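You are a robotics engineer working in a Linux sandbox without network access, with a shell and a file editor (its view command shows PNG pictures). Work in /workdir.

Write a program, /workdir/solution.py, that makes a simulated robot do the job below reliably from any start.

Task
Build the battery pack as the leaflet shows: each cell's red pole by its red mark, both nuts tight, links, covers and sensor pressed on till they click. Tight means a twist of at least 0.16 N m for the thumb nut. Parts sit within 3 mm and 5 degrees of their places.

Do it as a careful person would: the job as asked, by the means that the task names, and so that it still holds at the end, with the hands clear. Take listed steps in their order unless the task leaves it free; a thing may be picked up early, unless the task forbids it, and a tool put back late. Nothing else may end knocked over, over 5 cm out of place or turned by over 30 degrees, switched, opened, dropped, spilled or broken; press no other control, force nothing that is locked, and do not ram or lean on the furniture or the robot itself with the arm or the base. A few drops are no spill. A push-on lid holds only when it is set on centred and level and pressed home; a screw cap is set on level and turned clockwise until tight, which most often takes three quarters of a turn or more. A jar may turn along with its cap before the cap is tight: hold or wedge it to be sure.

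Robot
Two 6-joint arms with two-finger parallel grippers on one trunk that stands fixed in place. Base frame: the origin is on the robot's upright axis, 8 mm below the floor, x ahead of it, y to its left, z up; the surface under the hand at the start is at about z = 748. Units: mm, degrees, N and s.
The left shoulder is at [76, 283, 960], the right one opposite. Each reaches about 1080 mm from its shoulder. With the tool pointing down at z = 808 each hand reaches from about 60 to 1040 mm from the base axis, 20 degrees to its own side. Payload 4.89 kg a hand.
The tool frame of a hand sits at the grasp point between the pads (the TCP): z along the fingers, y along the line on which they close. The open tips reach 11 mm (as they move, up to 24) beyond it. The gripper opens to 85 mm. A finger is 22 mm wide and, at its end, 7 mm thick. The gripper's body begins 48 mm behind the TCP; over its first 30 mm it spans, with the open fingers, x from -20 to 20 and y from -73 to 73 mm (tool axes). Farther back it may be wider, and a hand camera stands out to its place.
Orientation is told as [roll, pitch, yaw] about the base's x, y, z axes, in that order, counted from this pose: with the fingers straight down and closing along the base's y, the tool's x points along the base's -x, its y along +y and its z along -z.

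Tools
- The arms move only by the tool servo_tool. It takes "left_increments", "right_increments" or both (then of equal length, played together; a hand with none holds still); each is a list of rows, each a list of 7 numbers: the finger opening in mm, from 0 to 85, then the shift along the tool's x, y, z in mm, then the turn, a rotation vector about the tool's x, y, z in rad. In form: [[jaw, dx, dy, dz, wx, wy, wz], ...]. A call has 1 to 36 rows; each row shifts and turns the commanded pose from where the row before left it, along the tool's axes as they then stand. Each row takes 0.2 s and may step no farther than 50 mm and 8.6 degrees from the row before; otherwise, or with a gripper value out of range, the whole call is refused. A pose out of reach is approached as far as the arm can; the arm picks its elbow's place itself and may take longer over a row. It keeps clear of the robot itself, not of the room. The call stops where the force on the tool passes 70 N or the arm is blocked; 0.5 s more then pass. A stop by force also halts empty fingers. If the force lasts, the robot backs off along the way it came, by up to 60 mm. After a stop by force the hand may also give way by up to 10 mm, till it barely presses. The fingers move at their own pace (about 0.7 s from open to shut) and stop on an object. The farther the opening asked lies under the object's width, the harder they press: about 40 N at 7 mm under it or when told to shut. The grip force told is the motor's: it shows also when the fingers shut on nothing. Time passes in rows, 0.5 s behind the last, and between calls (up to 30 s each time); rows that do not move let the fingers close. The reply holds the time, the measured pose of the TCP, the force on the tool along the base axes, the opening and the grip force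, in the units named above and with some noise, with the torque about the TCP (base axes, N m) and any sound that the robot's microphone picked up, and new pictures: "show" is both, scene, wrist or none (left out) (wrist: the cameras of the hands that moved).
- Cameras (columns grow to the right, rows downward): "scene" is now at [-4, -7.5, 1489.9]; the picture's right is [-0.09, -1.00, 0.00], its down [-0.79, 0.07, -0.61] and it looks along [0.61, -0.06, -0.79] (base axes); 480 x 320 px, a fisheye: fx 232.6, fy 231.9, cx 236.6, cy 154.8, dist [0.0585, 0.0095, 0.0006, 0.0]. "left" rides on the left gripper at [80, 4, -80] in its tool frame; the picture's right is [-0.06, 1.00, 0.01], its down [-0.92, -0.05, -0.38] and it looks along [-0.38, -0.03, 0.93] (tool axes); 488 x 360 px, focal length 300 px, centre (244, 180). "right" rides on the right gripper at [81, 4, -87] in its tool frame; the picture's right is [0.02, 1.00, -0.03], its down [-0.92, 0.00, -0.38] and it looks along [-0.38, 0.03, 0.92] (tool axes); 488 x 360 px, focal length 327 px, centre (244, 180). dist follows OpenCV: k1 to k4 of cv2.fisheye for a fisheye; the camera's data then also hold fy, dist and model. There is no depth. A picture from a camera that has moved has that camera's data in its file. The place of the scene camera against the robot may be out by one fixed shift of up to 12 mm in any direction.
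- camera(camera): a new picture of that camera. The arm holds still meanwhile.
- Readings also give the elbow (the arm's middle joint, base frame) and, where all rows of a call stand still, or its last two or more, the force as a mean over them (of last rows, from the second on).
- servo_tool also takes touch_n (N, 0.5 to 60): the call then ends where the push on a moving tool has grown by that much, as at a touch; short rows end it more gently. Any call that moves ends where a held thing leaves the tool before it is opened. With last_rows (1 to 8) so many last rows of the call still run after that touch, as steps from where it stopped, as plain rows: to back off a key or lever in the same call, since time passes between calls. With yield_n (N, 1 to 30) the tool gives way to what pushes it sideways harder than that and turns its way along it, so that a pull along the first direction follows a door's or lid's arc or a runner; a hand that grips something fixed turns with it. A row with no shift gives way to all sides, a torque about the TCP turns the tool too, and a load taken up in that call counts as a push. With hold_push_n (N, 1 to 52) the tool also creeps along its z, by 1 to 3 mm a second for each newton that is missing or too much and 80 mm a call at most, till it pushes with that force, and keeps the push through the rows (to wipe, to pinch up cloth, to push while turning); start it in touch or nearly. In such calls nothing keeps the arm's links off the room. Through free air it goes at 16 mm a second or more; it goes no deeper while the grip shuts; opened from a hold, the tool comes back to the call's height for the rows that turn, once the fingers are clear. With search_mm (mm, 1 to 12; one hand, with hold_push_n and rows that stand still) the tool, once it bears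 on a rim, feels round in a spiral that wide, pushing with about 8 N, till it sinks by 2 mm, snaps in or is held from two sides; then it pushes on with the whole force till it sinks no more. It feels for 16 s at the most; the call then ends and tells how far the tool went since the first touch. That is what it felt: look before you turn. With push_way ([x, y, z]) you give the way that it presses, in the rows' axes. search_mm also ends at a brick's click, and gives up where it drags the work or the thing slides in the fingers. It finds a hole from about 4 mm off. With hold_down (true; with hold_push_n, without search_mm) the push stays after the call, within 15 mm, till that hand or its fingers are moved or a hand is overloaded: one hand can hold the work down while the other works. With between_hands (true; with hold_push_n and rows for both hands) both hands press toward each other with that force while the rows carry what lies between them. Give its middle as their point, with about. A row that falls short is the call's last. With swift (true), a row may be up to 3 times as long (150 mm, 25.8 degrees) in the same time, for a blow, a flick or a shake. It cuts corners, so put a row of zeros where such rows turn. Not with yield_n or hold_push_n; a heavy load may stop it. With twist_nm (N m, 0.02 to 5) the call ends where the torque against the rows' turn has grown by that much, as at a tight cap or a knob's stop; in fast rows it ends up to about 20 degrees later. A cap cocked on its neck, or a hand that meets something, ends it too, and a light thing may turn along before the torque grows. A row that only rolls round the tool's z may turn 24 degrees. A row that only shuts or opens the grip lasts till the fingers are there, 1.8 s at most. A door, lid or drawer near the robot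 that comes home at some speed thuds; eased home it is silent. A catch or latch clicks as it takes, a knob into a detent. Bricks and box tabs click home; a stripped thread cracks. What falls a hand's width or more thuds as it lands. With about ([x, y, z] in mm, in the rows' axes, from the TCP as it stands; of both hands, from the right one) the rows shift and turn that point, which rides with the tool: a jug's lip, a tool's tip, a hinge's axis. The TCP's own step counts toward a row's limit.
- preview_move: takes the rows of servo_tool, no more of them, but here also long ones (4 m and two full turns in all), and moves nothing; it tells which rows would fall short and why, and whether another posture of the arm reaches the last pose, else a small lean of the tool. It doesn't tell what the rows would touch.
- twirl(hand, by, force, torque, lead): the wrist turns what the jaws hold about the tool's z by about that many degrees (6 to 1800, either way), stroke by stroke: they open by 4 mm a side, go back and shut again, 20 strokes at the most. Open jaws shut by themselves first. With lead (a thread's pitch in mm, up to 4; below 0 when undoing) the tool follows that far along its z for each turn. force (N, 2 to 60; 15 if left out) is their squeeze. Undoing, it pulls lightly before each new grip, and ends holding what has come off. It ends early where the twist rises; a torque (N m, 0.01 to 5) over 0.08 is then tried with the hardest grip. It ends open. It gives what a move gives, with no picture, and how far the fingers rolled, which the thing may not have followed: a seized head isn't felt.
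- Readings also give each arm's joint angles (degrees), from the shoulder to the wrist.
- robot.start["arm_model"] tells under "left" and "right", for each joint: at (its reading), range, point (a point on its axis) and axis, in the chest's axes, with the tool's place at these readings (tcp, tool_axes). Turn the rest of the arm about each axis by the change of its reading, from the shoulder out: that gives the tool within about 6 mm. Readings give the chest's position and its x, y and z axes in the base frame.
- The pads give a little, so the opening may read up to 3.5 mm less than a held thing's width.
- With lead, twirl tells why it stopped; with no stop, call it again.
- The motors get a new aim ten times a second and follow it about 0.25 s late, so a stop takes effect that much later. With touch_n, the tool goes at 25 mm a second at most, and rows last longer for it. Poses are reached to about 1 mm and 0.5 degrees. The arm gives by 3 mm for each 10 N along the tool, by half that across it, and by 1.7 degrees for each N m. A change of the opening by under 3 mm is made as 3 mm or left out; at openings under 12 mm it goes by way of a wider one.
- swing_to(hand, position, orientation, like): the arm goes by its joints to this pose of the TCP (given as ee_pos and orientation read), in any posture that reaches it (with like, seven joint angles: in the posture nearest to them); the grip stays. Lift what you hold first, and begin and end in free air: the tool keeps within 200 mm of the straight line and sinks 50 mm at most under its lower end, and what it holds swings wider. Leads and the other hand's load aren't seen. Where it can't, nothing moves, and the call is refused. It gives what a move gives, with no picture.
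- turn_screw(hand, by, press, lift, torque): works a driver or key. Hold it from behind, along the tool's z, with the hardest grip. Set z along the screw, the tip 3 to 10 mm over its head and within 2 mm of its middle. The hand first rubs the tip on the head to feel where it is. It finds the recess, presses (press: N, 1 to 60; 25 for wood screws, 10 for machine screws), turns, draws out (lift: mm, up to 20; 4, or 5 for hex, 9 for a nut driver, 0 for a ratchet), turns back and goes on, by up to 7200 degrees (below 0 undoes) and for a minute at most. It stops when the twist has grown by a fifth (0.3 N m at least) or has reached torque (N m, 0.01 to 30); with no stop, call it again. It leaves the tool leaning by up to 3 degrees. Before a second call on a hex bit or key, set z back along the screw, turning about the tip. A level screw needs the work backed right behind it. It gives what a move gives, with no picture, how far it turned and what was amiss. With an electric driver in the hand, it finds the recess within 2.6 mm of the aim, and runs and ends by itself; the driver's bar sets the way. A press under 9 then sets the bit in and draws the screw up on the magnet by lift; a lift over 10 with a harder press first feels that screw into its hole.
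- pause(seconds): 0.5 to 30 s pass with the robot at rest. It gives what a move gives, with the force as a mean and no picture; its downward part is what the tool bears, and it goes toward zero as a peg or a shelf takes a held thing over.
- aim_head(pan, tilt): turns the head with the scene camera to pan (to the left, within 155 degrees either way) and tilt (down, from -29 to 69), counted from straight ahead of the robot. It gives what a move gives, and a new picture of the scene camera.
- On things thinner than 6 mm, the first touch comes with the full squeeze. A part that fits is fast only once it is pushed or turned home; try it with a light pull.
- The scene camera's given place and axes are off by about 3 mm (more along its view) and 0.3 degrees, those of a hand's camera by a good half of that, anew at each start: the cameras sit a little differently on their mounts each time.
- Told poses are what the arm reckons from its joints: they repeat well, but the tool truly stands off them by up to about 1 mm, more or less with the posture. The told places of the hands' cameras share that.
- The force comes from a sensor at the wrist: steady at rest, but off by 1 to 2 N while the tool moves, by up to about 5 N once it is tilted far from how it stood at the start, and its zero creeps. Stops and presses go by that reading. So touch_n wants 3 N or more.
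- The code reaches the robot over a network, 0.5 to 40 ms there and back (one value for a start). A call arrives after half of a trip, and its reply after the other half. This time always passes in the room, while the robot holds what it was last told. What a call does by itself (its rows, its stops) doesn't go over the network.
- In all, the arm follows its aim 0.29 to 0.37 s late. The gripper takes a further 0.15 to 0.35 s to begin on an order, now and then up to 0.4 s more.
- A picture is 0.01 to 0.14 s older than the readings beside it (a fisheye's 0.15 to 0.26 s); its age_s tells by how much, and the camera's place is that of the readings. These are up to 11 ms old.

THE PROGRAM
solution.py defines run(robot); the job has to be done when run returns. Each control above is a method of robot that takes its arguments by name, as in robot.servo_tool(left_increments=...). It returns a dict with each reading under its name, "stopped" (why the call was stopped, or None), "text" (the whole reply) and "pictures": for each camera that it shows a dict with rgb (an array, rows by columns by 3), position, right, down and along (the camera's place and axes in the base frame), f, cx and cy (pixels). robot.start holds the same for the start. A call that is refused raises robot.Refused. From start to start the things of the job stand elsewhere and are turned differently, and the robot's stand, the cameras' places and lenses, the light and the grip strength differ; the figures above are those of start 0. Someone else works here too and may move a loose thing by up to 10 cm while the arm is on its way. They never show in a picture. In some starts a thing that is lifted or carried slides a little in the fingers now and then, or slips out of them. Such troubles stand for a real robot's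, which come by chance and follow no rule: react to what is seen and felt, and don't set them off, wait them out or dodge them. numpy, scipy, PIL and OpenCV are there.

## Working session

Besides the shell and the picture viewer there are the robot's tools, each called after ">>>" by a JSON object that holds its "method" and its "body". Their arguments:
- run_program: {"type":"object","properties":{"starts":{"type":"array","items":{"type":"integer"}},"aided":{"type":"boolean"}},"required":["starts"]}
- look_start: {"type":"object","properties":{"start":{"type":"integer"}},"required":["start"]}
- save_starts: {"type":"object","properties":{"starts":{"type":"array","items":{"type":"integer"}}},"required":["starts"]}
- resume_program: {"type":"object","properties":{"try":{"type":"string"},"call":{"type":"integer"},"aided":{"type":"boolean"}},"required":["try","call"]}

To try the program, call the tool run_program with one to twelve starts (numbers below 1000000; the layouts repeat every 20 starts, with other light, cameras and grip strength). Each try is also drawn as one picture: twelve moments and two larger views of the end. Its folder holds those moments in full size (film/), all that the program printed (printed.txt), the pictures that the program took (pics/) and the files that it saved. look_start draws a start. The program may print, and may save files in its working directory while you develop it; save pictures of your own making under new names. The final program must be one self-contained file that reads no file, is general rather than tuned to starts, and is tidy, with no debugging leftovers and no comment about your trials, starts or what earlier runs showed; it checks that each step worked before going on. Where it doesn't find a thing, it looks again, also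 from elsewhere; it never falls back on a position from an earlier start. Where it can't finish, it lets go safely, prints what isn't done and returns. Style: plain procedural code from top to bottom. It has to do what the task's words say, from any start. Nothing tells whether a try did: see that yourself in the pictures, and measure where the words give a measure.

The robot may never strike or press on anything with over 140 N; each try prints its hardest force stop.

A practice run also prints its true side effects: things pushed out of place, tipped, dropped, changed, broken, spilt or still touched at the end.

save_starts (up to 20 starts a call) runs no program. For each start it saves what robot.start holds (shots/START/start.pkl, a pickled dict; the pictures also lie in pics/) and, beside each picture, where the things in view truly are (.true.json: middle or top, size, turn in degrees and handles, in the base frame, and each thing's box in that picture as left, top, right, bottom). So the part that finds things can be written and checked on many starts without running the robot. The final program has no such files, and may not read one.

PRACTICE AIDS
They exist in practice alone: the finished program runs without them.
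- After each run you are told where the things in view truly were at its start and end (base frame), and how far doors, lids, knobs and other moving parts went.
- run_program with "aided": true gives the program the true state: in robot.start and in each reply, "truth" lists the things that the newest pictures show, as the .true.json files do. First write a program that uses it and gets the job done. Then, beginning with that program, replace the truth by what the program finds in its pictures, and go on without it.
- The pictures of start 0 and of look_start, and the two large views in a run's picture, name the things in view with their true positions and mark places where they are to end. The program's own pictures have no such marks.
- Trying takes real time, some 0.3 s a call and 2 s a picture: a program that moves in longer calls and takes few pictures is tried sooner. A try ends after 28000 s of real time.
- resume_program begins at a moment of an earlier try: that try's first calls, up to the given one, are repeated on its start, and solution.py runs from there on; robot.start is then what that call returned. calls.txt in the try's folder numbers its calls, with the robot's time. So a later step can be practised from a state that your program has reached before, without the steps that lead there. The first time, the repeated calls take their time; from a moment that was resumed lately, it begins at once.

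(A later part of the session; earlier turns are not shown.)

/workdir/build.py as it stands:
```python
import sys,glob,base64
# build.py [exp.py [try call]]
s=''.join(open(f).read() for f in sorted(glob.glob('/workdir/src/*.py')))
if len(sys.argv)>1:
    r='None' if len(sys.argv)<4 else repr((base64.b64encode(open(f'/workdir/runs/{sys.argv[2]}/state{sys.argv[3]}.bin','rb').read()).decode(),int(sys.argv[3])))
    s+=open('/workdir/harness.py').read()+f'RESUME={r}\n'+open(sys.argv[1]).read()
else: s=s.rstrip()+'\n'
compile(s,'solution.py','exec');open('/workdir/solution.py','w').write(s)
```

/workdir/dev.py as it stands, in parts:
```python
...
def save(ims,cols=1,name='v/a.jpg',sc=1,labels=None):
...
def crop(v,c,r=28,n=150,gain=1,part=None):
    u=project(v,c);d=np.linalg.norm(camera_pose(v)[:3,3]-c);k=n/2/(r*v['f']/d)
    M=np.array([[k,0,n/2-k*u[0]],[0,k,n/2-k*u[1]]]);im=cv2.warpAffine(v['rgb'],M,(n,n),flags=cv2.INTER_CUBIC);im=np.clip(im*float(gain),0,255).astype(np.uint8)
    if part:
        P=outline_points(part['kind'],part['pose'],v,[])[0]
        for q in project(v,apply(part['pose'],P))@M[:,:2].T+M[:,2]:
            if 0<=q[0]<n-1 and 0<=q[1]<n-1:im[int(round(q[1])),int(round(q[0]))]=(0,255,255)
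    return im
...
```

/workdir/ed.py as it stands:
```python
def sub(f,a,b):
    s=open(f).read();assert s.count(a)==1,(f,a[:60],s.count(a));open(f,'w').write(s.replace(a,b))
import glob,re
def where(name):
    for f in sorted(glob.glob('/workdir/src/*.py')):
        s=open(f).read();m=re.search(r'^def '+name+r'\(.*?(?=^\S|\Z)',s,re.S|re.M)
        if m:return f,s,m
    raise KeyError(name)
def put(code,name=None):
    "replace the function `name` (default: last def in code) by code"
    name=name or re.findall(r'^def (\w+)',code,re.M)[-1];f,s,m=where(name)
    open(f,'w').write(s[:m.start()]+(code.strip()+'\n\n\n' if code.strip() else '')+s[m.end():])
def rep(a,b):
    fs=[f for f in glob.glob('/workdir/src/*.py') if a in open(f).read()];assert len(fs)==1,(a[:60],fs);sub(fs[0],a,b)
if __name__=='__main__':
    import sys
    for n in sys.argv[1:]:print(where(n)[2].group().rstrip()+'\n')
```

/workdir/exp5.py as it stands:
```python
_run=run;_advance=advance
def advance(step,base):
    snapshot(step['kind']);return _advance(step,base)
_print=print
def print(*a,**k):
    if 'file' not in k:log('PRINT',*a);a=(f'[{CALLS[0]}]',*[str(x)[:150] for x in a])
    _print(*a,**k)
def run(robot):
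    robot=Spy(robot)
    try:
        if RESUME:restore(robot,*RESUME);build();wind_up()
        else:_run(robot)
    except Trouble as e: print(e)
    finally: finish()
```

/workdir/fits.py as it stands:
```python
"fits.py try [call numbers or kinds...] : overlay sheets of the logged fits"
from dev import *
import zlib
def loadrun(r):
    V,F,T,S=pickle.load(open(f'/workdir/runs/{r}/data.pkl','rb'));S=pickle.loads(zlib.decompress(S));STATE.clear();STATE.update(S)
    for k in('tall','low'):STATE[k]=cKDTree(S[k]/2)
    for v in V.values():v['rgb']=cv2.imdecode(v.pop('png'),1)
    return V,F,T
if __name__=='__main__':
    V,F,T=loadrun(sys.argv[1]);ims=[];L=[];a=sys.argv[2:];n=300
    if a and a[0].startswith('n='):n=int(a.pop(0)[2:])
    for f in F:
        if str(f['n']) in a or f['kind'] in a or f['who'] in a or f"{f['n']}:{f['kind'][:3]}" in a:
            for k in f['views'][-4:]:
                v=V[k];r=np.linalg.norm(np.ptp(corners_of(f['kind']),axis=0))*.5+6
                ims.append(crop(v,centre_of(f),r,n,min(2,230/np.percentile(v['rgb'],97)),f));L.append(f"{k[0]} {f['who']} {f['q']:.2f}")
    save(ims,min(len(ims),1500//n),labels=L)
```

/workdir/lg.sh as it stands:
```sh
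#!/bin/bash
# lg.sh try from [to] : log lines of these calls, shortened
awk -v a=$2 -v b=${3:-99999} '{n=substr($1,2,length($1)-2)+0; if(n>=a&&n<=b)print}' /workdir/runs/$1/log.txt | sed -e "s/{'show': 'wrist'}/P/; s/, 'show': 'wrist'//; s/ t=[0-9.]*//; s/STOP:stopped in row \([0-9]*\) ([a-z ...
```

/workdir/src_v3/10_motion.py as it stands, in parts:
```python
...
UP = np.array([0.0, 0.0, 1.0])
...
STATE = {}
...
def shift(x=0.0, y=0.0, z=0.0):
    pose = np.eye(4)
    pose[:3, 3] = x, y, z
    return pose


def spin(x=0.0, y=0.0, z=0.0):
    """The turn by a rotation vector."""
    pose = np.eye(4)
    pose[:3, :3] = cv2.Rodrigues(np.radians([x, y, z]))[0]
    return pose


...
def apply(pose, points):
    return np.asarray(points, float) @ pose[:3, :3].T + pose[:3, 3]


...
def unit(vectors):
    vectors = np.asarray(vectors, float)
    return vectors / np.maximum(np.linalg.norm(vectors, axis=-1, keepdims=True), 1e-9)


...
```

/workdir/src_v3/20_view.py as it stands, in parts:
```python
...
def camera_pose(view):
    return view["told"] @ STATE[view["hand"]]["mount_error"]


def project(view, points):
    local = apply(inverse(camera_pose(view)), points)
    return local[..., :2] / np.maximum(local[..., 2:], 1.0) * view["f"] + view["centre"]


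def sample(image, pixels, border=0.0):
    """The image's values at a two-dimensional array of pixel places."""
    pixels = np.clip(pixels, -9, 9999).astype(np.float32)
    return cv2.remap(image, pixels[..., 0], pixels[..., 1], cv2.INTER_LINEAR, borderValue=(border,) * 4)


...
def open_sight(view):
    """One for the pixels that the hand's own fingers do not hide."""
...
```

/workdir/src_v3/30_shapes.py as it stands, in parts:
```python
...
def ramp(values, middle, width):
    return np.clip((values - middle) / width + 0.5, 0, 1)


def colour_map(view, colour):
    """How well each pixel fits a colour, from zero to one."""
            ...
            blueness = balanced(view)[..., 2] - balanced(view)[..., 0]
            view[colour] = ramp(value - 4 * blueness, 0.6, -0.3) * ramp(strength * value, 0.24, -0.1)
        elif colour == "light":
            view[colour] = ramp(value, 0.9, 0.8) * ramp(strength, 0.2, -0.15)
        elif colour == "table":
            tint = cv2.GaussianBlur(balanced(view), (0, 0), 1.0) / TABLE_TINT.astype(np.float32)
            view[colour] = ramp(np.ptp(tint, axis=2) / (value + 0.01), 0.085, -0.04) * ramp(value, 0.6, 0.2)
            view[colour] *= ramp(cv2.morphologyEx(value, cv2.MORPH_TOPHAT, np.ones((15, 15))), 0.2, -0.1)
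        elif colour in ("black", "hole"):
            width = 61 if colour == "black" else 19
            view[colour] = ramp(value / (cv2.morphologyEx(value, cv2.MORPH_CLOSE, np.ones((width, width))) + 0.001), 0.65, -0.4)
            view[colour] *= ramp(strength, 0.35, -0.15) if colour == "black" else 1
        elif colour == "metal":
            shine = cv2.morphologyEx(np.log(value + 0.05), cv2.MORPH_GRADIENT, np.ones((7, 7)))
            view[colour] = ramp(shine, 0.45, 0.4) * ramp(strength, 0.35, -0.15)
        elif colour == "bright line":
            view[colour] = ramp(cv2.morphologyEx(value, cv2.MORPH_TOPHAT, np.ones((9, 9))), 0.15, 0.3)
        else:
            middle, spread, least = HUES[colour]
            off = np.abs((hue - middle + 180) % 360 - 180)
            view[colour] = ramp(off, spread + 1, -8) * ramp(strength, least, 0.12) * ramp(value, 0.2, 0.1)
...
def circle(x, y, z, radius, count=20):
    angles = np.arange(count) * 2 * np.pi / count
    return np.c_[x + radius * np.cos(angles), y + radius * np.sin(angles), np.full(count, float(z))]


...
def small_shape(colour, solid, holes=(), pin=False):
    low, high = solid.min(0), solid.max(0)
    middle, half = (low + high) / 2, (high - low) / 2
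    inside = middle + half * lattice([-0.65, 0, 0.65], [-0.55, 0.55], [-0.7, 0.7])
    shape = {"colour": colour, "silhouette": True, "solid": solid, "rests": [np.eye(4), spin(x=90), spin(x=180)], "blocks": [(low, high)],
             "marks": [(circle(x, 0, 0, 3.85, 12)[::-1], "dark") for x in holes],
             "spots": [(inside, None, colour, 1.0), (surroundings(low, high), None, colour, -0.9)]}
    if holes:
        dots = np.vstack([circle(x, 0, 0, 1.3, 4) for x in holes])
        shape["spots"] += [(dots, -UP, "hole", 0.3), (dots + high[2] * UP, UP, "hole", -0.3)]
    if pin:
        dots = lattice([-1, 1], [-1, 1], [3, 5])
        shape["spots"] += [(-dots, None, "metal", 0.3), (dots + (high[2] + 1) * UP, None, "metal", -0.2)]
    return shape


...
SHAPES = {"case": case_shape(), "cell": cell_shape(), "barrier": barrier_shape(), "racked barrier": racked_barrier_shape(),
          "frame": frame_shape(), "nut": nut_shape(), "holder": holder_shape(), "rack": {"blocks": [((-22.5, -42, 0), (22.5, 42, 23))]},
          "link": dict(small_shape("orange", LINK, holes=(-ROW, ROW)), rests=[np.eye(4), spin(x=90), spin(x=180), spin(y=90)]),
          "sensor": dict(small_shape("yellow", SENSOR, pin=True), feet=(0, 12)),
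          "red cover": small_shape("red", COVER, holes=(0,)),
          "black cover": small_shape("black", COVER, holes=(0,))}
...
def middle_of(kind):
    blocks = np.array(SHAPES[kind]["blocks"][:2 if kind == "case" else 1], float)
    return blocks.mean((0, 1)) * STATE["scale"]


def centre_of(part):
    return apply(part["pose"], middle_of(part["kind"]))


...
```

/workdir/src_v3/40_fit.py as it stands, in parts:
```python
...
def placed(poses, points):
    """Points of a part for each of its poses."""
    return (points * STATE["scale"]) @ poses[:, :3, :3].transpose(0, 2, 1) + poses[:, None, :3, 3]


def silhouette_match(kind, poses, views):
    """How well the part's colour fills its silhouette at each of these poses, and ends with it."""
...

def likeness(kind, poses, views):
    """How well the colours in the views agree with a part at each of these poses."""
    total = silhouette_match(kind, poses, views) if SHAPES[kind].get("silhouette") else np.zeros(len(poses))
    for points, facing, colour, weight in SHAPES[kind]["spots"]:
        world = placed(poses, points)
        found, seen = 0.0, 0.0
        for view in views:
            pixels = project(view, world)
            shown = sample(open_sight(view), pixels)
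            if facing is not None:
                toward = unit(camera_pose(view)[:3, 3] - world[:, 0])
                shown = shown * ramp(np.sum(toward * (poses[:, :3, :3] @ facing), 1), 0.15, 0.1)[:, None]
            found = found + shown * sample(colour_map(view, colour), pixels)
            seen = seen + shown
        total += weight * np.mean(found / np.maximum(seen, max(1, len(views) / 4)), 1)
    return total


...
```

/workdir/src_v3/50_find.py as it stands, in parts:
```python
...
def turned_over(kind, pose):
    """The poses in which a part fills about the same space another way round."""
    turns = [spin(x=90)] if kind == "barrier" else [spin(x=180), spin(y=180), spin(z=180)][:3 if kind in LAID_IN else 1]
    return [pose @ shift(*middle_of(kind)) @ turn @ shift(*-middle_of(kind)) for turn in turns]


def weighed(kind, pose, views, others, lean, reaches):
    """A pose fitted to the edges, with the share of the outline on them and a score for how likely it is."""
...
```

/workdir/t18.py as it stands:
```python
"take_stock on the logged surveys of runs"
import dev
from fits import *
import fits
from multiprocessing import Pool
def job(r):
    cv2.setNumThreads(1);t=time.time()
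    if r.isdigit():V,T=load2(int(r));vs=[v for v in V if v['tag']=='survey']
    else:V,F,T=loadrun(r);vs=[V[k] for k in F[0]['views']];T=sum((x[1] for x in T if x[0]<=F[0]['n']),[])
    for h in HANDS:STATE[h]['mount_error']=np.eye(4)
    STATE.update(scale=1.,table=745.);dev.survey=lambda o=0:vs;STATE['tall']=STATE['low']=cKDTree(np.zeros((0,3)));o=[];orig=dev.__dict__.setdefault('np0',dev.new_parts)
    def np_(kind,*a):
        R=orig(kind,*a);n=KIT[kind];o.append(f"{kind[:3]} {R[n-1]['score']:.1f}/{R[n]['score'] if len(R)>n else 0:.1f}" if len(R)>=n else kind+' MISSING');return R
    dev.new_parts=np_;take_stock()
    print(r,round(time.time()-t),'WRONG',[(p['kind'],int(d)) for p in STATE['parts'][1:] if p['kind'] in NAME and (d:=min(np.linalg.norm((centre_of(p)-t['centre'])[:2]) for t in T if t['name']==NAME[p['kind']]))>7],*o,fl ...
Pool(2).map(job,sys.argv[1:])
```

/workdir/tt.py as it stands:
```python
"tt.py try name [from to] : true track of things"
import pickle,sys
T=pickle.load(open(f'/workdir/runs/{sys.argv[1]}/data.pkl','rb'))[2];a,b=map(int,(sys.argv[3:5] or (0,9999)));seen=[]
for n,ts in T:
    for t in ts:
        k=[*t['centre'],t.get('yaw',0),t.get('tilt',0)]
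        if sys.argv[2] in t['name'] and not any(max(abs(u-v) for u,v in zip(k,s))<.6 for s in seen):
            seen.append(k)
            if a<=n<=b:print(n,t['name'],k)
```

```bash
cd /workdir && export OMP_NUM_THREADS=1 OPENBLAS_NUM_THREADS=1 && W=135 ./lg.sh 030_start15 455 545 | grep -v "look_from\|park\|go_exactly" | grep "plan\|fit\|PRINT\|lies\|where\|search\|snap\|TOUCH" | cut -c1-135 | head -60; python tt.py 030_start15 cover 455 560 | head -30
```

```text
[457] where black cover on_edge 0.77 moved [-1.48 3.5 -0.42] at [ 491.16 -138.41 746.83] yaw 134.5 tilt 90.0
[457] plan black cover right lean 34 fuss 0 cost 48 frame [628.66 -81.75 825.2 ]
[459] where frame on_edge 0.88 moved [0.69 0.36 0.15] at [ 640.33 -130.49 819.17] yaw -95.7 tilt 0.0
[460] fit take black cover on_edge 0.55 moved [-0.29 -0.17 -0. ] [-0. -0. 0.01] at [ 490.87 -138.58 746.83] yaw 134.5 tilt 90.0
[464] fit hold black cover on_edge 0.79 moved [ 2.21 -0.17 1.32 0.01 -0.02 0. ] at [628.31 -81.45 858.21]
[464] fit insert frame on_edge 0.76 moved [-0.65 0.17 -0.16] [0. 0. 0.06] at [ 639.68 -130.32 819.02] yaw -95.6 tilt 0.0
[466] carry>insert r 16 {'touch_n': 4} [609.1,-79.3,861.3] F [-1.8,-1.4,0.3] T [0.08,-0.15,0.22] w 14.8 89.6 TOUCH 7
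[467] fit hold black cover on_edge 0.61 moved [-0.53 -0.05 0.86 0.01 -0.08 -0.02] at [629.19 -81.51 834.62]
[468] carry>insert r 4 {'hold_push_n': 10,'search_mm': 2,'push_way': [0.8280603346224943,0.0019569952998017906,0.5606355789586308]} [60
[469] carry>insert r 12 {'touch_n': 4} [611.0,-78.5,861.0] F [-2.5,-1.1,0.6] T [0.02,-0.17,0.18] w 14.8 90.1 TOUCH 3
[470] fit hold black cover on_edge 0.67 moved [-0.15 -0.09 -0.07 0.01 -0.03 0. ] at [631.17 -80.71 834.51]
[475] carry>insert r 16 {'touch_n': 4} [608.0,-78.0,861.3] F [-2.1,-1.3,0.8] T [0.07,-0.1,0.2] w 14.8 90.2 TOUCH 7
[476] fit hold black cover on_edge 0.64 moved [-0.29 -0.16 0.62 0.01 -0.04 -0.01] at [628.79 -80.48 834.6 ]
[477] carry>insert r 4 {'hold_push_n': 10,'search_mm': 3,'push_way': [0.8270805742745618,-0.0,0.5620833778521306]} [605.2,-78.4,861.0] 
[478] carry>insert r 12 {'touch_n': 4} [605.0,-78.1,861.2] F [-1.9,-1.0,0.9] T [0.01,-0.22,0.15] w 14.8 89.7 TOUCH 4
[479] fit hold black cover on_edge 0.62 moved [-0.28 0.2 -0.14 -0.01 -0.07 -0.01] at [625.86 -80.7 835.02]
[483] carry>insert r 16 {'touch_n': 4} [607.1,-79.7,861.5] F [-1.8,-0.9,0.7] T [0.02,-0.12,0.16] w 14.8 89.9 TOUCH 7
[484] fit hold black cover on_edge 0.63 moved [-0.81 -0.05 1.62 0.01 -0.05 -0.01] at [629.58 -82.34 834.8 ]
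[485] carry>insert r 4 {'hold_push_n': 10,'search_mm': 4,'push_way': [0.8241261886220156,0.0019771267325132263,0.5664027861842079]} [60
[486] carry>insert r 12 {'touch_n': 4} [606.6,-79.5,861.4] F [-1.2,-0.9,0.5] T [-0.01,-0.22,0.11] w 14.8 89.6 TOUCH 4
[487] fit hold black cover on_edge 0.60 moved [ 0.55 -0.24 -1.06 0.01 -0.08 -0.01] at [628.29 -82.02 834.84]
[487] PRINT black cover: it does not go into its seat
[490] fit hold black cover on_edge 0.81 moved [ 0.28 0.22 -0.36 0. -0.04 -0.01] at [ 491.03 -138.18 777.77]
[492] free_hands>set_down r 14 {'touch_n': 3} [509.5,-120.4,766.1] F [1.9,-1.0,2.8] T [0.26,0.12,-0.16] w 14.8 89.4 TOUCH 12
[494] === snapshot black cover
[497] where black cover on_edge 0.76 moved [1.61 2.26 1.58] at [ 492.44 -137.02 746.56] yaw 135.9 tilt 89.9
[497] plan black cover right lean 34 fuss 0 cost 49 frame [628.52 -81.27 825.2 ]
[499] where frame on_edge 0.84 moved [ 0.4 -0.07 0.01] at [ 640.08 -130.39 819.03] yaw -95.6 tilt 0.0
[500] fit take black cover on_edge 0.53 moved [-0.23 -0.12 0. ] [-0. -0. -0.] at [ 492.21 -137.13 746.56] yaw 135.9 tilt 89.9
[504] fit hold black cover on_edge 0.82 moved [ 2.42 -0.05 1.42 -0. -0.04 0. ] at [628.37 -81.92 857.7 ]
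[504] fit insert frame on_edge 0.82 moved [-0.08 -0.09 -0.04] [ 0. 0. -0.02] at [ 640.01 -130.48 818.99] yaw -95.6 tilt 0.0
[507] carry>insert r 16 {'touch_n': 4} [610.2,-79.7,861.2] F [-2.0,-0.9,1.4] T [0.02,-0.03,0.17] w 14.8 89.6 TOUCH 7
[508] fit hold black cover on_edge 0.62 moved [ 0.16 0.04 0.08 -0. -0.06 0. ] at [629.2 -81.43 834.52]
[509] carry>insert r 4 {'hold_push_n': 10,'search_mm': 2,'push_way': [0.829037572555042,-0.0039038712159021743,0.559179276334141]} [610
[510] carry>insert r 12 {'touch_n': 4} [611.3,-78.5,861.2] F [-1.6,-0.8,0.5] T [0.0,-0.08,0.14] w 14.8 90.3 TOUCH 3
[511] fit hold black cover on_edge 0.62 moved [-0.81 -0.13 1.06 -0. -0.12 0. ] at [631.14 -81.17 834.44]
[513] carry>insert r 16 {'touch_n': 4} [608.8,-79.1,861.1] F [-1.6,-0.8,0.6] T [0.02,-0.11,0.16] w 14.8 89.3 TOUCH 8
[514] fit hold black cover on_edge 0.65 moved [-0.08 0.04 -0.05 -0. -0.07 -0. ] at [629.14 -81.05 834.58]
[515] carry>insert r 4 {'hold_push_n': 10,'search_mm': 3,'push_way': [0.8280603346224944,-0.0019569952998017975,0.5606355789586306]} [6
[516] carry>insert r 12 {'touch_n': 4} [605.5,-79.0,861.0] F [-1.7,-1.0,1.4] T [0.05,-0.12,0.16] w 14.8 89.5 TOUCH 4
[517] fit hold black cover on_edge 0.62 moved [-0.07 0.15 0.02 -0.01 -0.08 0.01] at [625.68 -80.38 834.63]
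[522] carry>insert r 16 {'touch_n': 4} [609.1,-80.3,861.1] F [-2.0,-0.7,0.3] T [0.01,-0.14,0.09] w 14.8 90.0 TOUCH 8
[523] fit hold black cover on_edge 0.62 moved [-0.19 -0.16 -0.1 0.01 -0.07 0. ] at [629.42 -82.39 834.76]
[524] carry>insert r 4 {'hold_push_n': 10,'search_mm': 4,'push_way': [0.825113498278295,0.0009860529368741072,0.5649661429312021]} [608
[525] carry>insert r 12 {'touch_n': 4} [608.5,-80.0,861.1] F [-1.3,-0.9,1.3] T [0.02,-0.06,0.12] w 14.8 89.6 TOUCH 4
[526] fit hold black cover on_edge 0.62 moved [ 0.09 0.04 0.06 -0. -0.08 -0. ] at [628.84 -82.1 834.73]
[526] PRINT black cover: it does not go into its seat
[529] fit hold black cover on_edge 0.79 moved [ 0.02 -0. 0.12 -0.01 -0.06 0.01] at [ 492.82 -138.7 777.04]
[531] free_hands>set_down r 14 {'touch_n': 3} [510.6,-118.3,765.5] F [1.7,-1.5,2.7] T [0.32,0.12,-0.21] w 14.8 89.9 TOUCH 12
[533] === snapshot black cover
[536] where black cover on_edge 0.75 moved [1.27 2.78 1.58] at [ 493.41 -134.75 746.71] yaw 135.9 tilt 90.1
[536] plan black cover right lean 34 fuss 0 cost 49 frame [628.83 -81.43 825.17]
[538] where frame on_edge 0.87 moved [0.1 0.17 0.05] at [ 640.11 -130.31 819.04] yaw -95.6 tilt 0.0
[539] fit take black cover on_edge 0.45 moved [-0.19 -0.2 0. ] [-0. -0. -0.01] at [ 493.22 -134.95 746.71] yaw 135.9 tilt 90.1
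[543] fit hold black cover on_edge 0.81 moved [ 2.28 0.04 1.34 -0. -0.06 0. ] at [628.05 -81.77 857.71]
[543] fit insert frame on_edge 0.83 moved [-0.15 -0.09 -0.05] [ 0. 0. -0.] at [ 639.95 -130.4 818.99] yaw -95.6 tilt 0.0
[545] carry>insert r 16 {'touch_n': 4} [610.6,-79.9,860.7] F [-1.6,-0.9,1.4] T [0.04,-0.03,0.15] w 14.8 89.4 TOUCH 7
462 pole cover [497.0, -133.0, 747.0, 133.0, 89]
463 pole cover [496.0, -133.0, 777.0, 133.0, 89]
464 pole cover [628.0, -81.0, 869.0, 149.0, 178]
465 pole cover [628.0, -81.0, 851.0, 149.0, 178]
466 pole cover [628.0, -81.0, 845.0, 149.0, 178]
468 pole cover [629.0, -80.0, 845.0, 148.0, 178]
469 pole cover [630.0, -80.0, 845.0, 149.0, 178]
471 pole cover [627.0, -80.0, 851.0, 149.0, 178]
473 pole cover [628.0, -80.0, 851.0, 149.0, 178]
475 pole cover [627.0, -80.0, 845.0, 149.0, 178]
477 pole cover [624.0, -81.0, 845.0, 149.0, 178]
478 pole cover [624.0, -80.0, 845.0, 149.0, 178]
480 pole cover [627.0, -81.0, 851.0, 150.0, 178]
481 pole cover [626.0, -81.0, 850.0, 150.0, 178]
482 pole cover [626.0, -82.0, 850.0, 150.0, 178]
483 pole cover [626.0, -82.0, 845.0, 150.0, 178]
485 pole cover [626.0, -82.0, 845.0, 149.0, 178]
486 pole cover [626.0, -81.0, 845.0, 150.0, 178]
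489 pole cover [626.0, -81.0, 890.0, 150.0, 178]
490 pole cover [498.0, -131.0, 780.0, 132.0, 88]
491 pole cover [498.0, -132.0, 756.0, 132.0, 88]
492 pole cover [498.0, -132.0, 747.0, 132.0, 88]
493 pole cover [498.0, -132.0, 747.0, 133.0, 89]
502 pole cover [498.0, -132.0, 747.0, 135.0, 90]
503 pole cover [498.0, -132.0, 778.0, 135.0, 90]
504 pole cover [628.0, -82.0, 868.0, 154.0, 179]
505 pole cover [629.0, -81.0, 851.0, 154.0, 180]
506 pole cover [629.0, -81.0, 852.0, 154.0, 180]
507 pole cover [629.0, -81.0, 845.0, 154.0, 180]
509 pole cover [629.0, -80.0, 845.0, 153.0, 180]
```

```bash
cd /workdir && export OMP_NUM_THREADS=1 OPENBLAS_NUM_THREADS=1 && grep "black cover" runs/030_start15/log.txt | grep -v "fit hold" | cut -c1-150 | head -8;  W=135 ./lg.sh 030_start15 546 700 | grep "plan\|fit\|PRINT\|lies\|where\|snap" | cut -c1-135 | tail -22; python tt.py 030_start15 cover 546 760 | tail -5; python fits.py 030_start15 n=300 457 497 | tail -3
```

```text
[24]   new black cover [ 594 -284  748]2.44 [ 594 -424  742]1.61 [ 600 -373  742]1.61 [ 632 -337  745]1.29
[442] === snapshot black cover
[445]   lies black cover on_edge 0.71 lead 0.38 at [ 591.61 -291.51  747.06] z axis [0.45 0.89 0.  ]
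[445]   plan black cover right lean 0 fuss 0 cost 12 table [ 492.94 -142.17  747.65]
[446]   fit take black cover on_edge 0.60 moved [-0.69 -0.99 -0.03] [-0.  0. -0.] at [ 590.91 -292.5   747.03] yaw 153.3 tilt 90.0
[454] === snapshot black cover
[457]   where black cover on_edge 0.77 moved [-1.48  3.5  -0.42] at [ 491.16 -138.41  746.83] yaw 134.5 tilt 90.0
[457]   plan black cover right lean 34 fuss 0 cost 48 frame [628.66 -81.75 825.2 ]
[546] fit hold black cover on_edge 0.68 moved [-0.15 -0.18 -0.04 0.01 -0.01 0. ] at [629.26 -81.94 834.92]
[549] fit hold black cover on_edge 0.76 moved [-2.12 -0.04 2.93 -0.01 -0.3 0.01] at [633.11 -84.28 835.16]
[554] fit hold black cover on_edge 0.77 moved [ 0.42 -0.07 -0.7 0.01 -0.03 -0.02] at [628.11 -80.33 835.33]
[562] fit advance black cover on_edge 0.40 moved [ 0.03 0.22 -0.19] [0. 0. 0.] at [628.85 -81.13 824.98] yaw -95.6 tilt 0.0
[562] === snapshot black cover
[564] where black cover on_edge 0.36 moved [-2.01 -3.9 -1.92] at [626.85 -85.03 823.06] yaw -95.5 tilt 0.0
[564] lies black cover on_edge 0.65 lead 0.27 at [621.61 -74.56 844.84] z axis [ 0. 0. -1.]
[564] plan black cover right lean 51 fuss 0 cost 38 table [ 520. -105.09 750.53]
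[566] fit take black cover on_edge 0.70 moved [ 0.61 -0.31 0.01] [-0. 0. -0.] at [622.23 -74.88 844.85] yaw 98.3 tilt 180.0
[570] fit hold black cover on_edge 0.88 moved [ 0.01 -0.44 0.01 0.01 -0.07 0. ] at [ 520.77 -104.94 780.06]
[574] === snapshot black cover
[578] where black cover on_edge 0.92 moved [-0.26 -0.5 0.08] at [ 519.81 -105.84 746.94] yaw 0.3 tilt 90.2
[578] plan black cover right lean 51 fuss 0 cost 49 frame [628.82 -81.35 825.17]
[580] where frame on_edge 0.82 moved [ 0.34 0.03 -0.08] at [ 640.29 -130.38 818.91] yaw -95.6 tilt 0.0
[582] fit take black cover on_edge 0.95 moved [ 0.07 -0.3 0. ] [-0. -0. 0.01] at [ 519.88 -106.14 746.95] yaw 0.3 tilt 90.2
[586] fit hold black cover on_edge 0.93 moved [ 0.5 -0.09 0.64 0. -0.03 0. ] at [629.14 -81.05 859.64]
[586] fit insert frame on_edge 0.86 moved [-0.27 -0.03 -0.06] [ 0. 0. -0.19] at [ 640.02 -130.41 818.85] yaw -95.8 tilt 0.0
[592] fit advance black cover on_edge 0.52 moved [ 0.01 -0.07 -0.23] [0. 0. 0.] at [629.01 -81.39 824.8 ] yaw -95.8 tilt 0.0
[593] PRINT the pack is built
587 pole cover [629.0, -81.0, 851.0, -177.0, 0]
588 pole cover [629.0, -82.0, 837.0, -177.0, 0]
589 pole cover [629.0, -81.0, 837.0, -177.0, 1]
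590 pole cover [629.0, -81.0, 836.0, -177.0, 1]
591 pole cover [629.0, -81.0, 836.0, -176.0, 0]
```

View /workdir/v/a.jpg

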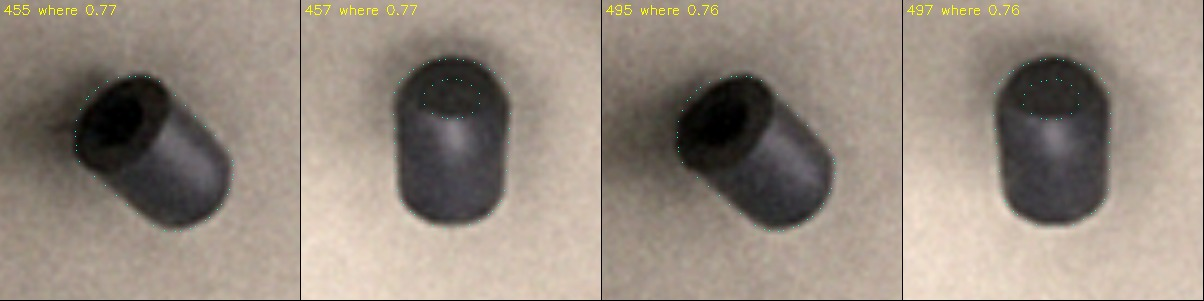

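```bash
cd /workdir && export OMP_NUM_THREADS=1 OPENBLAS_NUM_THREADS=1 && cat fits.py | head -20; cat t16.py; cat > t19.py <<'E'
from fits import *
np.set_printoptions(precision=2,suppress=True,linewidth=200)
V,F,T=loadrun('030_start15');ims=[]
for f in F:
    if f['kind']=='black cover' and f['n'] in(445,457):
        vs=[V[k] for k in f['views']];p=f['pose']
        print(f['n'],likeness('black cover',np.array([p,*turned_over('black cover',p)]),vs))
        for v in vs:
            c=project(v,apply(p,middle_of('black cover'))).astype(int)
            for im in (np.clip(v['rgb']*2.,0,255).astype(np.uint8),np.dstack([colour_map(v,'hole')*255]*3).astype(np.uint8)):
                ims.append(cv2.resize(im[c[1]-35:c[1]+35,c[0]-35:c[0]+35],None,fx=2.6,fy=2.6,interpolation=0))
save(ims,8)
E
python t19.py
```

```text
"fits.py try [call numbers or kinds...] : overlay sheets of the logged fits"
from dev import *
import zlib
def loadrun(r):
    V,F,T,S=pickle.load(open(f'/workdir/runs/{r}/data.pkl','rb'));S=pickle.loads(zlib.decompress(S));STATE.clear();STATE.update(S)
    for k in('tall','low'):STATE[k]=cKDTree(S[k]/2)
    for v in V.values():v['rgb']=cv2.imdecode(v.pop('png'),1)
    return V,F,T
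if __name__=='__main__':
    V,F,T=loadrun(sys.argv[1]);ims=[];L=[];a=sys.argv[2:];n=300
    if a and a[0].startswith('n='):n=int(a.pop(0)[2:])
    for f in F:
        if str(f['n']) in a or f['kind'] in a or f['who'] in a or f"{f['n']}:{f['kind'][:3]}" in a:
            for k in f['views'][-4:]:
                v=V[k];r=np.linalg.norm(np.ptp(corners_of(f['kind']),axis=0))*.5+6
                ims.append(crop(v,centre_of(f),r,n,min(2,230/np.percentile(v['rgb'],97)),f));L.append(f"{k[0]} {f['who']} {f['q']:.2f}")
    save(ims,min(len(ims),1500//n),labels=L)
"t16.py TRY.. : how_it_lies on logged views from perturbed places, against the logged pose"
from fits import *
from multiprocessing import Pool
def job(r):
    cv2.setNumThreads(1);V,F,T=loadrun(r);STATE['margin']=12;rng=np.random.default_rng(1);o=[];n=0;t=time.time()
    for f in F:
        if f['who'] in('lies','where') and f['kind'] not in('case','holder') and f['q']>(.45 if f['kind']=='cell' else .3) and not(f['kind']=='frame' and f['pose'][2,3]>STATE['table']+60):
            k=f['kind'];vs=[V[x] for x in f['views']];m=centre_of(f)+np.r_[rng.normal(size=2)*(18 if k in LAID_IN else 10),0]
            p,q,l=how_it_lies(k,m,vs,f['others']);d=np.linalg.norm(apply(p,middle_of(k))-centre_of(f));a=angle_between(p[:3,2],f['pose'][:3,2]);ax=angle_between(p[:3,0],f['pose'][:3,0]);n+=1
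            if k=='barrier':a=min(a,180-a)
            if d>1.5 or a>8 or l<.1 or k in('cell','frame') and ax>8:o.append(f"{r} {f['n']} {f['who']} {k} was {f['q']:.2f} now {q:.2f} lead {l:.2f} d {d:.1f} a {a:.0f} ax {ax:.0f}")
    print('\n'.join(o+[f'{r} n {n} {(time.time()-t)/n:.1f}s each']),flush=True)
Pool(2).map(job,sys.argv[1:])
445 [0.93 0.16]
457 [1.17 1.06]
```

View /workdir/v/a.jpg

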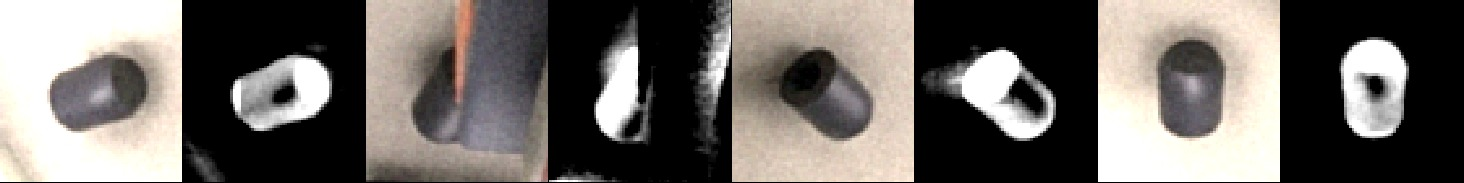

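```bash
cd /workdir && export OMP_NUM_THREADS=1 OPENBLAS_NUM_THREADS=1 && cat > e.py <<'E'
from ed import *
rep('''def likeness(kind, poses, views):''','''def faces(view, points, normals):
    """One where a surface is turned toward the camera, zero where it is turned away."""
    return ramp(np.sum(unit(camera_pose(view)[:3, 3] - points) * normals, 1), 0.15, 0.1)


def socket_match(kind, poses, views):
    """How plainly the views show dark sockets in the part's underside at each of these poses, and none in its top."""
    shape, total = SHAPES[kind], 0.0
    for x in shape["sockets"]:
        for z, side in ((0, -1), (shape["solid"][:, 2].max(), 1)):
            world, dark, seen = placed(poses, np.vstack([circle(x, 0, z, 1.3, 4), circle(x, 0, z, 5.1, 8)])), 0.0, 0.0
            for view in views:
                pixels = project(view, world)
                value = sample(colour_map(view, "brightness"), pixels)
                shown = sample(open_sight(view), pixels).min(1) * faces(view, world[:, 0], side * poses[:, :3, 2])
                ratio = value[:, :4].mean(1) / (np.sort(value[:, 4:])[:, 2] + 0.001)
                dark, seen = np.maximum(dark, shown * ramp(ratio, 0.78, -0.25)), np.maximum(seen, shown)
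            total -= side * (dark - seen / 2) / len(shape["sockets"])
    return total


def likeness(kind, poses, views):''')
rep('''    total = silhouette_match(kind, poses, views) if SHAPES[kind].get("silhouette") else np.zeros(len(poses))
''','''    total = silhouette_match(kind, poses, views) if SHAPES[kind].get("silhouette") else np.zeros(len(poses))
    if SHAPES[kind].get("sockets"):
        total += 0.3 * socket_match(kind, poses, views)
''')
rep('''                toward = unit(camera_pose(view)[:3, 3] - world[:, 0])
                shown = shown * ramp(np.sum(toward * (poses[:, :3, :3] @ facing), 1), 0.15, 0.1)[:, None]
''','''                shown = shown * faces(view, world[:, 0], poses[:, :3, :3] @ facing)[:, None]
''')
rep('''        elif colour in ("black", "hole"):
            width = 61 if colour == "black" else 19
            view[colour] = ramp(value / (cv2.morphologyEx(value, cv2.MORPH_CLOSE, np.ones((width, width))) + 0.001), 0.65, -0.4)
            view[colour] *= ramp(strength, 0.35, -0.15) if colour == "black" else 1
''','''        elif colour == "black":
            around = cv2.morphologyEx(value, cv2.MORPH_CLOSE, np.ones((61, 61)))
            view[colour] = ramp(value / (around + 0.001), 0.65, -0.4) * ramp(strength, 0.35, -0.15)
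        elif colour == "brightness":
            view[colour] = value
''')
rep('''    if holes:
        dots = np.vstack([circle(x, 0, 0, 1.3, 4) for x in holes])
        shape["spots"] += [(dots, -UP, "hole", 0.3), (dots + high[2] * UP, UP, "hole", -0.3)]
''','')
rep('''"blocks": [(low, high)],
             "marks": [(circle(x, 0, 0, 3.85, 12)[::-1], "dark") for x in holes],''','''"blocks": [(low, high)],
             "sockets": holes, "marks": [(circle(x, 0, 0, 3.85, 12)[::-1], "dark") for x in holes],''')
E
python e.py; cat > t19.py <<'E'
from fits import *
import collections
R=collections.defaultdict(list)
for r in sorted(glob.glob('runs/029*')+glob.glob('runs/03*')):
    V,F,T=loadrun(r[5:])
    for f in F:
        if f['kind'] in('black cover','red cover','link') and f['who'] in('lies','where') and f['q']>.4:
            s=float(socket_match(f['kind'],f['pose'][None],[V[k] for k in f['views']])[0])
            R[f['kind'],'up' if abs(f['pose'][2,2])>.8 else 'lying'].append(round(s,1) if s>.3 else (r[5:],f['n'],round(s,1)))
for k,v in R.items():print(k,*v)
E
python t19.py
```

```text
('link', 'lying') 1.0 1.0 1.0 1.0 1.0 ('029_start10', 412, 0.1) ('029_start10', 414, 0.1) 0.5 1.0 1.0 1.0 1.0 1.0 1.0 1.0 ('029_start6', 421, 0.0) 1.0 1.0 1.0 ('029_start6', 477, 0.0) ('029_start6', 479, 0.0) ('029_start6', 481, 0.0) ('029_start6', 483, 0.0) ('029_start6', 485, 0.0) ('029_start6', 487, 0.1) ('029_start6', 489, 0.0) ('029_start6', 491, 0.0) ('029_start6', 493, 0.2) ('029_start6', 495, 0.0) ('029_start6', 497, 0.0) ('029_start6', 499, 0.0) 0.4 ('029_start6', 503, 0.3) 1.0 1.0 1.0 1.0 ('029_start7', 367, 0.0) 1.0 1.0 0.8 1.0 1.0 1.0 0.6 0.6 0.8 0.6 ('029_start9', 406, 0.2) 0.5 ('029_start9', 410, 0.3) 0.3 0.6 0.6 0.5 0.3 ('029_start9', 422, 0.3) 0.3 ('029_start9', 426, 0.3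) 1.0 1.0 1.0 1.0 0.6 0.5 1.0 1.0 1.0 1.0 1.0 1.0 1.0 ('030_start15', 311, 0.0) 1.0 1.0 1.0 1.0 1.0 1.0 1.0 1.0 1.0 1.0 1.0 1.0 1.0 1.0 1.0 1.0 1.0 1.0 1.0 1.0 ('030_start9', 407, 0.1) ('030_start9', 409, 0.2) 0.4 0.8 1.0
('link', 'up') 0.5 0.5 0.5 0.5 0.5 0.5 0.5 0.5 0.5 0.5 0.5 0.5 0.5 0.5 0.5 0.5 0.5 0.5 0.5
('red cover', 'lying') 1.0 ('029_start10', 486, 0.0) 1.0 1.0 1.0 1.0 1.0 1.0 1.0 1.0 1.0 1.0 1.0 1.0 1.0 1.0 1.0 1.0 1.0 1.0
('red cover', 'up') 0.5 0.5
('black cover', 'lying') 1.0 1.0 0.6 0.5 1.0 1.0 0.9 ('030_start15', 445, 0.0) ('030_start15', 457, -1.0) ('030_start15', 497, -1.0) ('030_start15', 536, -1.0) 0.8 1.0 1.0
('black cover', 'up') 0.5 0.3 0.5
```

```bash
cd /workdir && export OMP_NUM_THREADS=1 OPENBLAS_NUM_THREADS=1
timeout 500 python t16.py 030_start15 030_start2 030_start9 030_start12 | cut -c1-140; python build.py exp5.py
```

```text
030_start2 40 where barrier was 0.79 now 0.30 lead 0.07 d 65.5 a 58 ax 122
030_start2 143 where frame was 0.92 now 0.19 lead 0.02 d 19.0 a 60 ax 0
030_start2 342 lies link was 0.92 now 0.92 lead 0.06 d 0.0 a 0 ax 0
030_start2 356 where link was 0.92 now 0.92 lead 0.03 d 0.0 a 0 ax 0
030_start2 374 lies link was 0.92 now 0.92 lead 0.06 d 0.0 a 0 ax 0
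030_start2 387 where link was 0.89 now 0.89 lead 0.07 d 0.0 a 0 ax 0
030_start2 416 where link was 0.89 now 0.89 lead 0.01 d 0.0 a 0 ax 0
030_start2 445 where sensor was 0.87 now 0.85 lead 0.10 d 0.0 a 0 ax 180
030_start2 n 27 0.5s each
030_start15 69 where barrier was 0.84 now 0.83 lead 0.07 d 0.2 a 0 ax 0
030_start15 311 lies link was 0.87 now 0.87 lead 0.05 d 0.0 a 0 ax 0
030_start15 325 where link was 0.93 now 0.91 lead 0.06 d 0.0 a 0 ax 0
030_start15 336 where link was 0.95 now 0.95 lead 0.08 d 0.0 a 0 ax 0
030_start15 351 lies link was 0.95 now 0.95 lead 0.07 d 0.0 a 0 ax 0
030_start15 362 where link was 0.95 now 0.95 lead 0.08 d 0.0 a 0 ax 0
030_start15 445 lies black cover was 0.71 now 0.89 lead 0.03 d 2.2 a 180 ax 180
030_start15 457 where black cover was 0.77 now 0.95 lead 0.17 d 2.5 a 180 ax 180
030_start15 497 where black cover was 0.76 now 0.94 lead 0.23 d 2.5 a 180 ax 180
030_start15 536 where black cover was 0.75 now 0.95 lead 0.24 d 2.5 a 180 ax 180
030_start15 564 where black cover was 0.36 now 0.66 lead 0.06 d 11.8 a 180 ax 172
030_start15 n 28 0.5s each
030_start9 67 where barrier was 0.88 now 0.81 lead 0.10 d 1.1 a 2 ax 178
030_start9 323 lies link was 0.96 now 0.96 lead 0.07 d 0.0 a 0 ax 0
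030_start9 361 lies link was 0.94 now 0.94 lead 0.09 d 0.0 a 0 ax 0
030_start9 407 lies link was 0.76 now 0.83 lead 0.18 d 0.4 a 90 ax 0
030_start9 409 lies link was 0.77 now 0.74 lead 0.08 d 0.1 a 90 ax 0
030_start9 412 where link was 0.77 now 0.85 lead 0.12 d 0.2 a 90 ax 0
030_start9 414 where link was 0.80 now 0.80 lead 0.03 d 0.0 a 0 ax 0
030_start9 n 28 0.5s each
030_start12 315 lies link was 0.83 now 0.83 lead 0.04 d 0.0 a 0 ax 0
030_start12 329 where link was 0.88 now 0.89 lead 0.06 d 0.0 a 0 ax 0
030_start12 368 lies link was 0.91 now 0.95 lead 0.08 d 0.4 a 90 ax 0
030_start12 482 lies black cover was 0.37 now 0.93 lead 0.73 d 1.7 a 64 ax 117
030_start12 n 27 0.5s each
```

```bash
cd /workdir && export OMP_NUM_THREADS=1 OPENBLAS_NUM_THREADS=1 && grep "lies link" runs/030_start12/log.txt runs/030_start9/log.txt runs/030_start2/log.txt | cut -c10-140; python tt.py 030_start9 link 0 420 | grep "\[95"
```

```text
start12/log.txt:[315]   lies link on_edge 0.83 lead 0.13 at [ 810.96 -181.54  737.67] z axis [0.63 0.77 0.  ]
start12/log.txt:[317]   lies link on_edge 0.82 lead 0.50 at [ 810.92 -181.64  737.6 ] z axis [0.63 0.77 0.  ]
start12/log.txt:[354]   lies link on_edge 0.85 lead 0.25 at [ 905.05 -174.23  737.73] z axis [ 0.92 -0.39  0.  ]
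start12/log.txt:[368]   lies link on_edge 0.91 lead 0.19 at [ 840.31 -146.26  737.62] z axis [-0.01 -1.    0.  ]
start12/log.txt:[370]   lies link on_edge 0.83 lead 0.56 at [ 840.29 -146.01  737.77] z axis [-0.01 -1.    0.  ]
start12/log.txt:[385]   lies link on_edge 0.88 lead 0.26 at [ 878.92 -302.53  737.55] z axis [ 0.98 -0.18  0.  ]
start9/log.txt:[323]   lies link on_edge 0.96 lead 0.22 at [ 769.72 -272.99  752.07] z axis [-0.74 -0.67  0.  ]
start9/log.txt:[361]   lies link on_edge 0.94 lead 0.24 at [ 815.64 -402.65  752.07] z axis [-1.    0.02  0.  ]
start9/log.txt:[364]   lies link on_edge 0.87 lead 0.42 at [ 866.62 -413.08  752.17] z axis [-1.   -0.03  0.  ]
start9/log.txt:[366]   lies link on_edge 0.79 lead 0.59 at [ 866.75 -412.94  752.29] z axis [-1.   -0.03  0.  ]
start9/log.txt:[407]   lies link on_edge 0.76 lead 0.11 at [ 965.98 -324.12  752.41] z axis [-0.99  0.14  0.  ]
start9/log.txt:[409]   lies link on_edge 0.77 lead 0.21 at [ 965.99 -324.19  752.22] z axis [-0.99  0.14  0.  ]
start2/log.txt:[342]   lies link on_edge 0.92 lead 0.13 at [ 837.66 -172.02  754.25] z axis [0.11 0.99 0.  ]
start2/log.txt:[345]   lies link on_edge 0.83 lead 0.38 at [ 837.74 -172.01  754.2 ] z axis [0.11 0.99 0.  ]
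start2/log.txt:[374]   lies link on_edge 0.92 lead 0.09 at [ 842.02 -279.64  754.17] z axis [ 0.04 -1.    0.  ]
start2/log.txt:[376]   lies link on_edge 0.85 lead 0.42 at [ 842.02 -279.56  754.16] z axis [ 0.04 -1.    0.  ]
start2/log.txt:[405]   lies link on_edge 0.83 lead 0.23 at [ 851.39 -348.19  753.97] z axis [ 0.98 -0.2   0.  ]
1 cell link [958.0, -323.0, 753.0, -98.0, 90]
417 cell link [958.0, -322.0, 753.0, -97.0, 90]
418 cell link [958.0, -322.0, 783.0, -97.0, 90]
```

```bash
cd /workdir && export OMP_NUM_THREADS=1 OPENBLAS_NUM_THREADS=1 && cat > e.py <<'E'
from ed import *
put('''def socket_match(kind, poses, views):
    """How plainly the close views show dark sockets in the part's underside at each of these poses, and none in its top."""
    shape, total = SHAPES[kind], 0.0
    views = [view for view in views if np.linalg.norm((camera_pose(view) - poses[0])[:3, 3]) < 300]
    for x in shape["sockets"]:
        for z, side, neutral in ((0, -1, 0.5), (shape["solid"][:, 2].max(), 1, 0)):
            world, dark, seen = placed(poses, np.vstack([circle(x, 0, z, 1.3, 4), circle(x, 0, z, 5.1, 8)])), 0.0, 0.0
            for view in views:
                pixels = project(view, world)
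                value = sample(colour_map(view, "brightness"), pixels)
                shown = sample(open_sight(view), pixels).min(1) * faces(view, world[:, 0], side * poses[:, :3, 2], 0.35)
                ratio = value[:, :4].mean(1) / (np.sort(value[:, 4:])[:, 2] + 0.001)
                dark, seen = np.maximum(dark, shown * ramp(ratio, 0.8, -0.25)), np.maximum(seen, shown)
            total -= side * (dark - neutral * seen) / len(shape["sockets"])
    return total
''')
put('''def faces(view, points, normals, least=0.15):
    """One where a surface is turned toward the camera, zero where it is turned away."""
    return ramp(np.sum(unit(camera_pose(view)[:3, 3] - points) * normals, 1), least, 0.1)
''')
rep("total += 0.3 * socket_match","total += 0.6 * socket_match")
E
python e.py; timeout 500 python t16.py 030_start15 030_start2 030_start9 030_start12 | grep -v "barrier\|frame"| cut -c1-140; timeout 200 python t18.py 0 8 029_start6 030_start15 | cut -c1-200; python build.py exp5.py
```

```text
030_start2 445 where sensor was 0.87 now 0.85 lead 0.10 d 0.0 a 0 ax 180
030_start2 n 27 0.4s each
030_start15 311 lies link was 0.87 now 0.87 lead 0.05 d 0.0 a 0 ax 180
030_start15 445 lies black cover was 0.71 now 0.63 lead 0.21 d 1.7 a 90 ax 92
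030_start15 457 where black cover was 0.77 now 0.95 lead 0.26 d 2.5 a 180 ax 180
030_start15 497 where black cover was 0.76 now 0.94 lead 0.39 d 2.5 a 180 ax 180
030_start15 536 where black cover was 0.75 now 0.95 lead 0.38 d 2.5 a 180 ax 180
030_start15 564 where black cover was 0.36 now 0.66 lead 0.51 d 11.8 a 180 ax 39
030_start15 n 28 0.5s each
030_start9 377 where link was 0.93 now 0.84 lead 0.84 d 0.3 a 90 ax 0
030_start9 407 lies link was 0.76 now 0.83 lead 0.07 d 0.4 a 90 ax 0
030_start9 409 lies link was 0.77 now 0.77 lead 0.02 d 0.0 a 0 ax 0
030_start9 412 where link was 0.77 now 0.85 lead 0.09 d 0.2 a 90 ax 0
030_start9 414 where link was 0.80 now 0.84 lead 0.05 d 0.3 a 90 ax 180
030_start9 n 28 0.5s each
030_start12 368 lies link was 0.91 now 0.95 lead 0.03 d 0.4 a 90 ax 180
030_start12 482 lies black cover was 0.37 now 0.93 lead 0.68 d 1.7 a 64 ax 63
030_start12 n 27 0.5s each
8 45 WRONG [] cel 1.9/0.6 bar 2.1/1.3 fra 1.5/0.9 lin 2.5/1.6 nut 2.0/0.0 hol 2.6/1.7 sen 2.3/0.8 red 2.6/1.2 bla 2.2/1.5
0 51 WRONG [] cel 1.3/0.7 bar 2.3/1.7 fra 1.9/1.0 lin 1.9/1.4 nut 1.9/0.0 hol 2.6/2.0 sen 1.7/0.9 red 2.1/0.6 bla 2.1/1.4
029_start6 51 WRONG [('link', 13)] cel 1.4/0.8 bar 2.0/1.4 fra 1.5/0.9 lin 1.1/1.0 nut 2.0/0.0 hol 1.9/1.7 sen 1.9/0.0 red 1.4/0.6 bla 1.9/1.1
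030_start15 50 WRONG [] cel 1.5/0.6 bar 2.4/1.5 fra 2.0/1.0 lin 2.2/1.4 nut 2.3/0.0 hol 2.7/1.9 sen 2.3/0.0 red 2.0/0.0 bla 2.2/1.5
```

```bash
cd /workdir && export OMP_NUM_THREADS=1 OPENBLAS_NUM_THREADS=1 && cat > t19.py <<'E'
from fits import *
np.set_printoptions(precision=2,suppress=True,linewidth=200)
ims=[]
for r,ns in(('030_start12',[368]),('030_start9',[377,412]),('030_start15',[311])):
  V,F,T=loadrun(r);STATE['margin']=12
  for f in F:
    if f['kind']=='link' and f['n'] in ns and f['who'] in('lies','where'):
        vs=[V[k] for k in f['views']];p=f['pose'];m=middle_of('link')
        for a in(0,90,180,270):
            s,q,pp=weighed('link',p@shift(*m)@spin(x=a)@shift(*-m),vs,f['others'],0,(4,2));print(r,f['n'],a,'z %.0f'%pp[2,2],np.array([s,q,silhouette_match('link',pp[None],vs)[0],socket_match('link',pp[None],vs)[0]]))
        for v in vs:ims.append(crop(v,centre_of(f),32,180,1.2,f))
save(ims,8)
E
python t19.py
```

```text
030_start12 368 0 z 0 [2.56 0.91 0.82 0.12]
030_start12 368 90 z -1 [ 1.68  0.51  0.88 -0.5 ]
030_start12 368 180 z -0 [ 1.63  0.61  0.88 -1.  ]
030_start12 368 270 z 1 [2.6  0.95 0.85 0.  ]
030_start9 377 0 z -0 [2.89 0.92 0.96 0.5 ]
030_start9 377 90 z -1 [ 1.72  0.46  0.98 -0.5 ]
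030_start9 377 180 z 0 [ 1.38  0.6   0.96 -1.5 ]
030_start9 377 270 z 1 [2.56 0.84 0.95 0.  ]
030_start9 412 0 z 0 [2.62 0.77 0.99 0.  ]
030_start9 412 90 z -1 [ 1.8   0.44  0.98 -0.5 ]
030_start9 412 180 z -0 [ 2.09  0.54  1.   -0.5 ]
030_start9 412 270 z 1 [2.71 0.85 0.98 0.  ]
030_start15 311 0 z -0 [2.33 0.87 0.83 0.  ]
030_start15 311 90 z 1 [1.75 0.29 0.69 0.  ]
030_start15 311 180 z 0 [2.28 0.83 0.82 0.  ]
030_start15 311 270 z -1 [ 1.14  0.26  0.68 -0.5 ]
```

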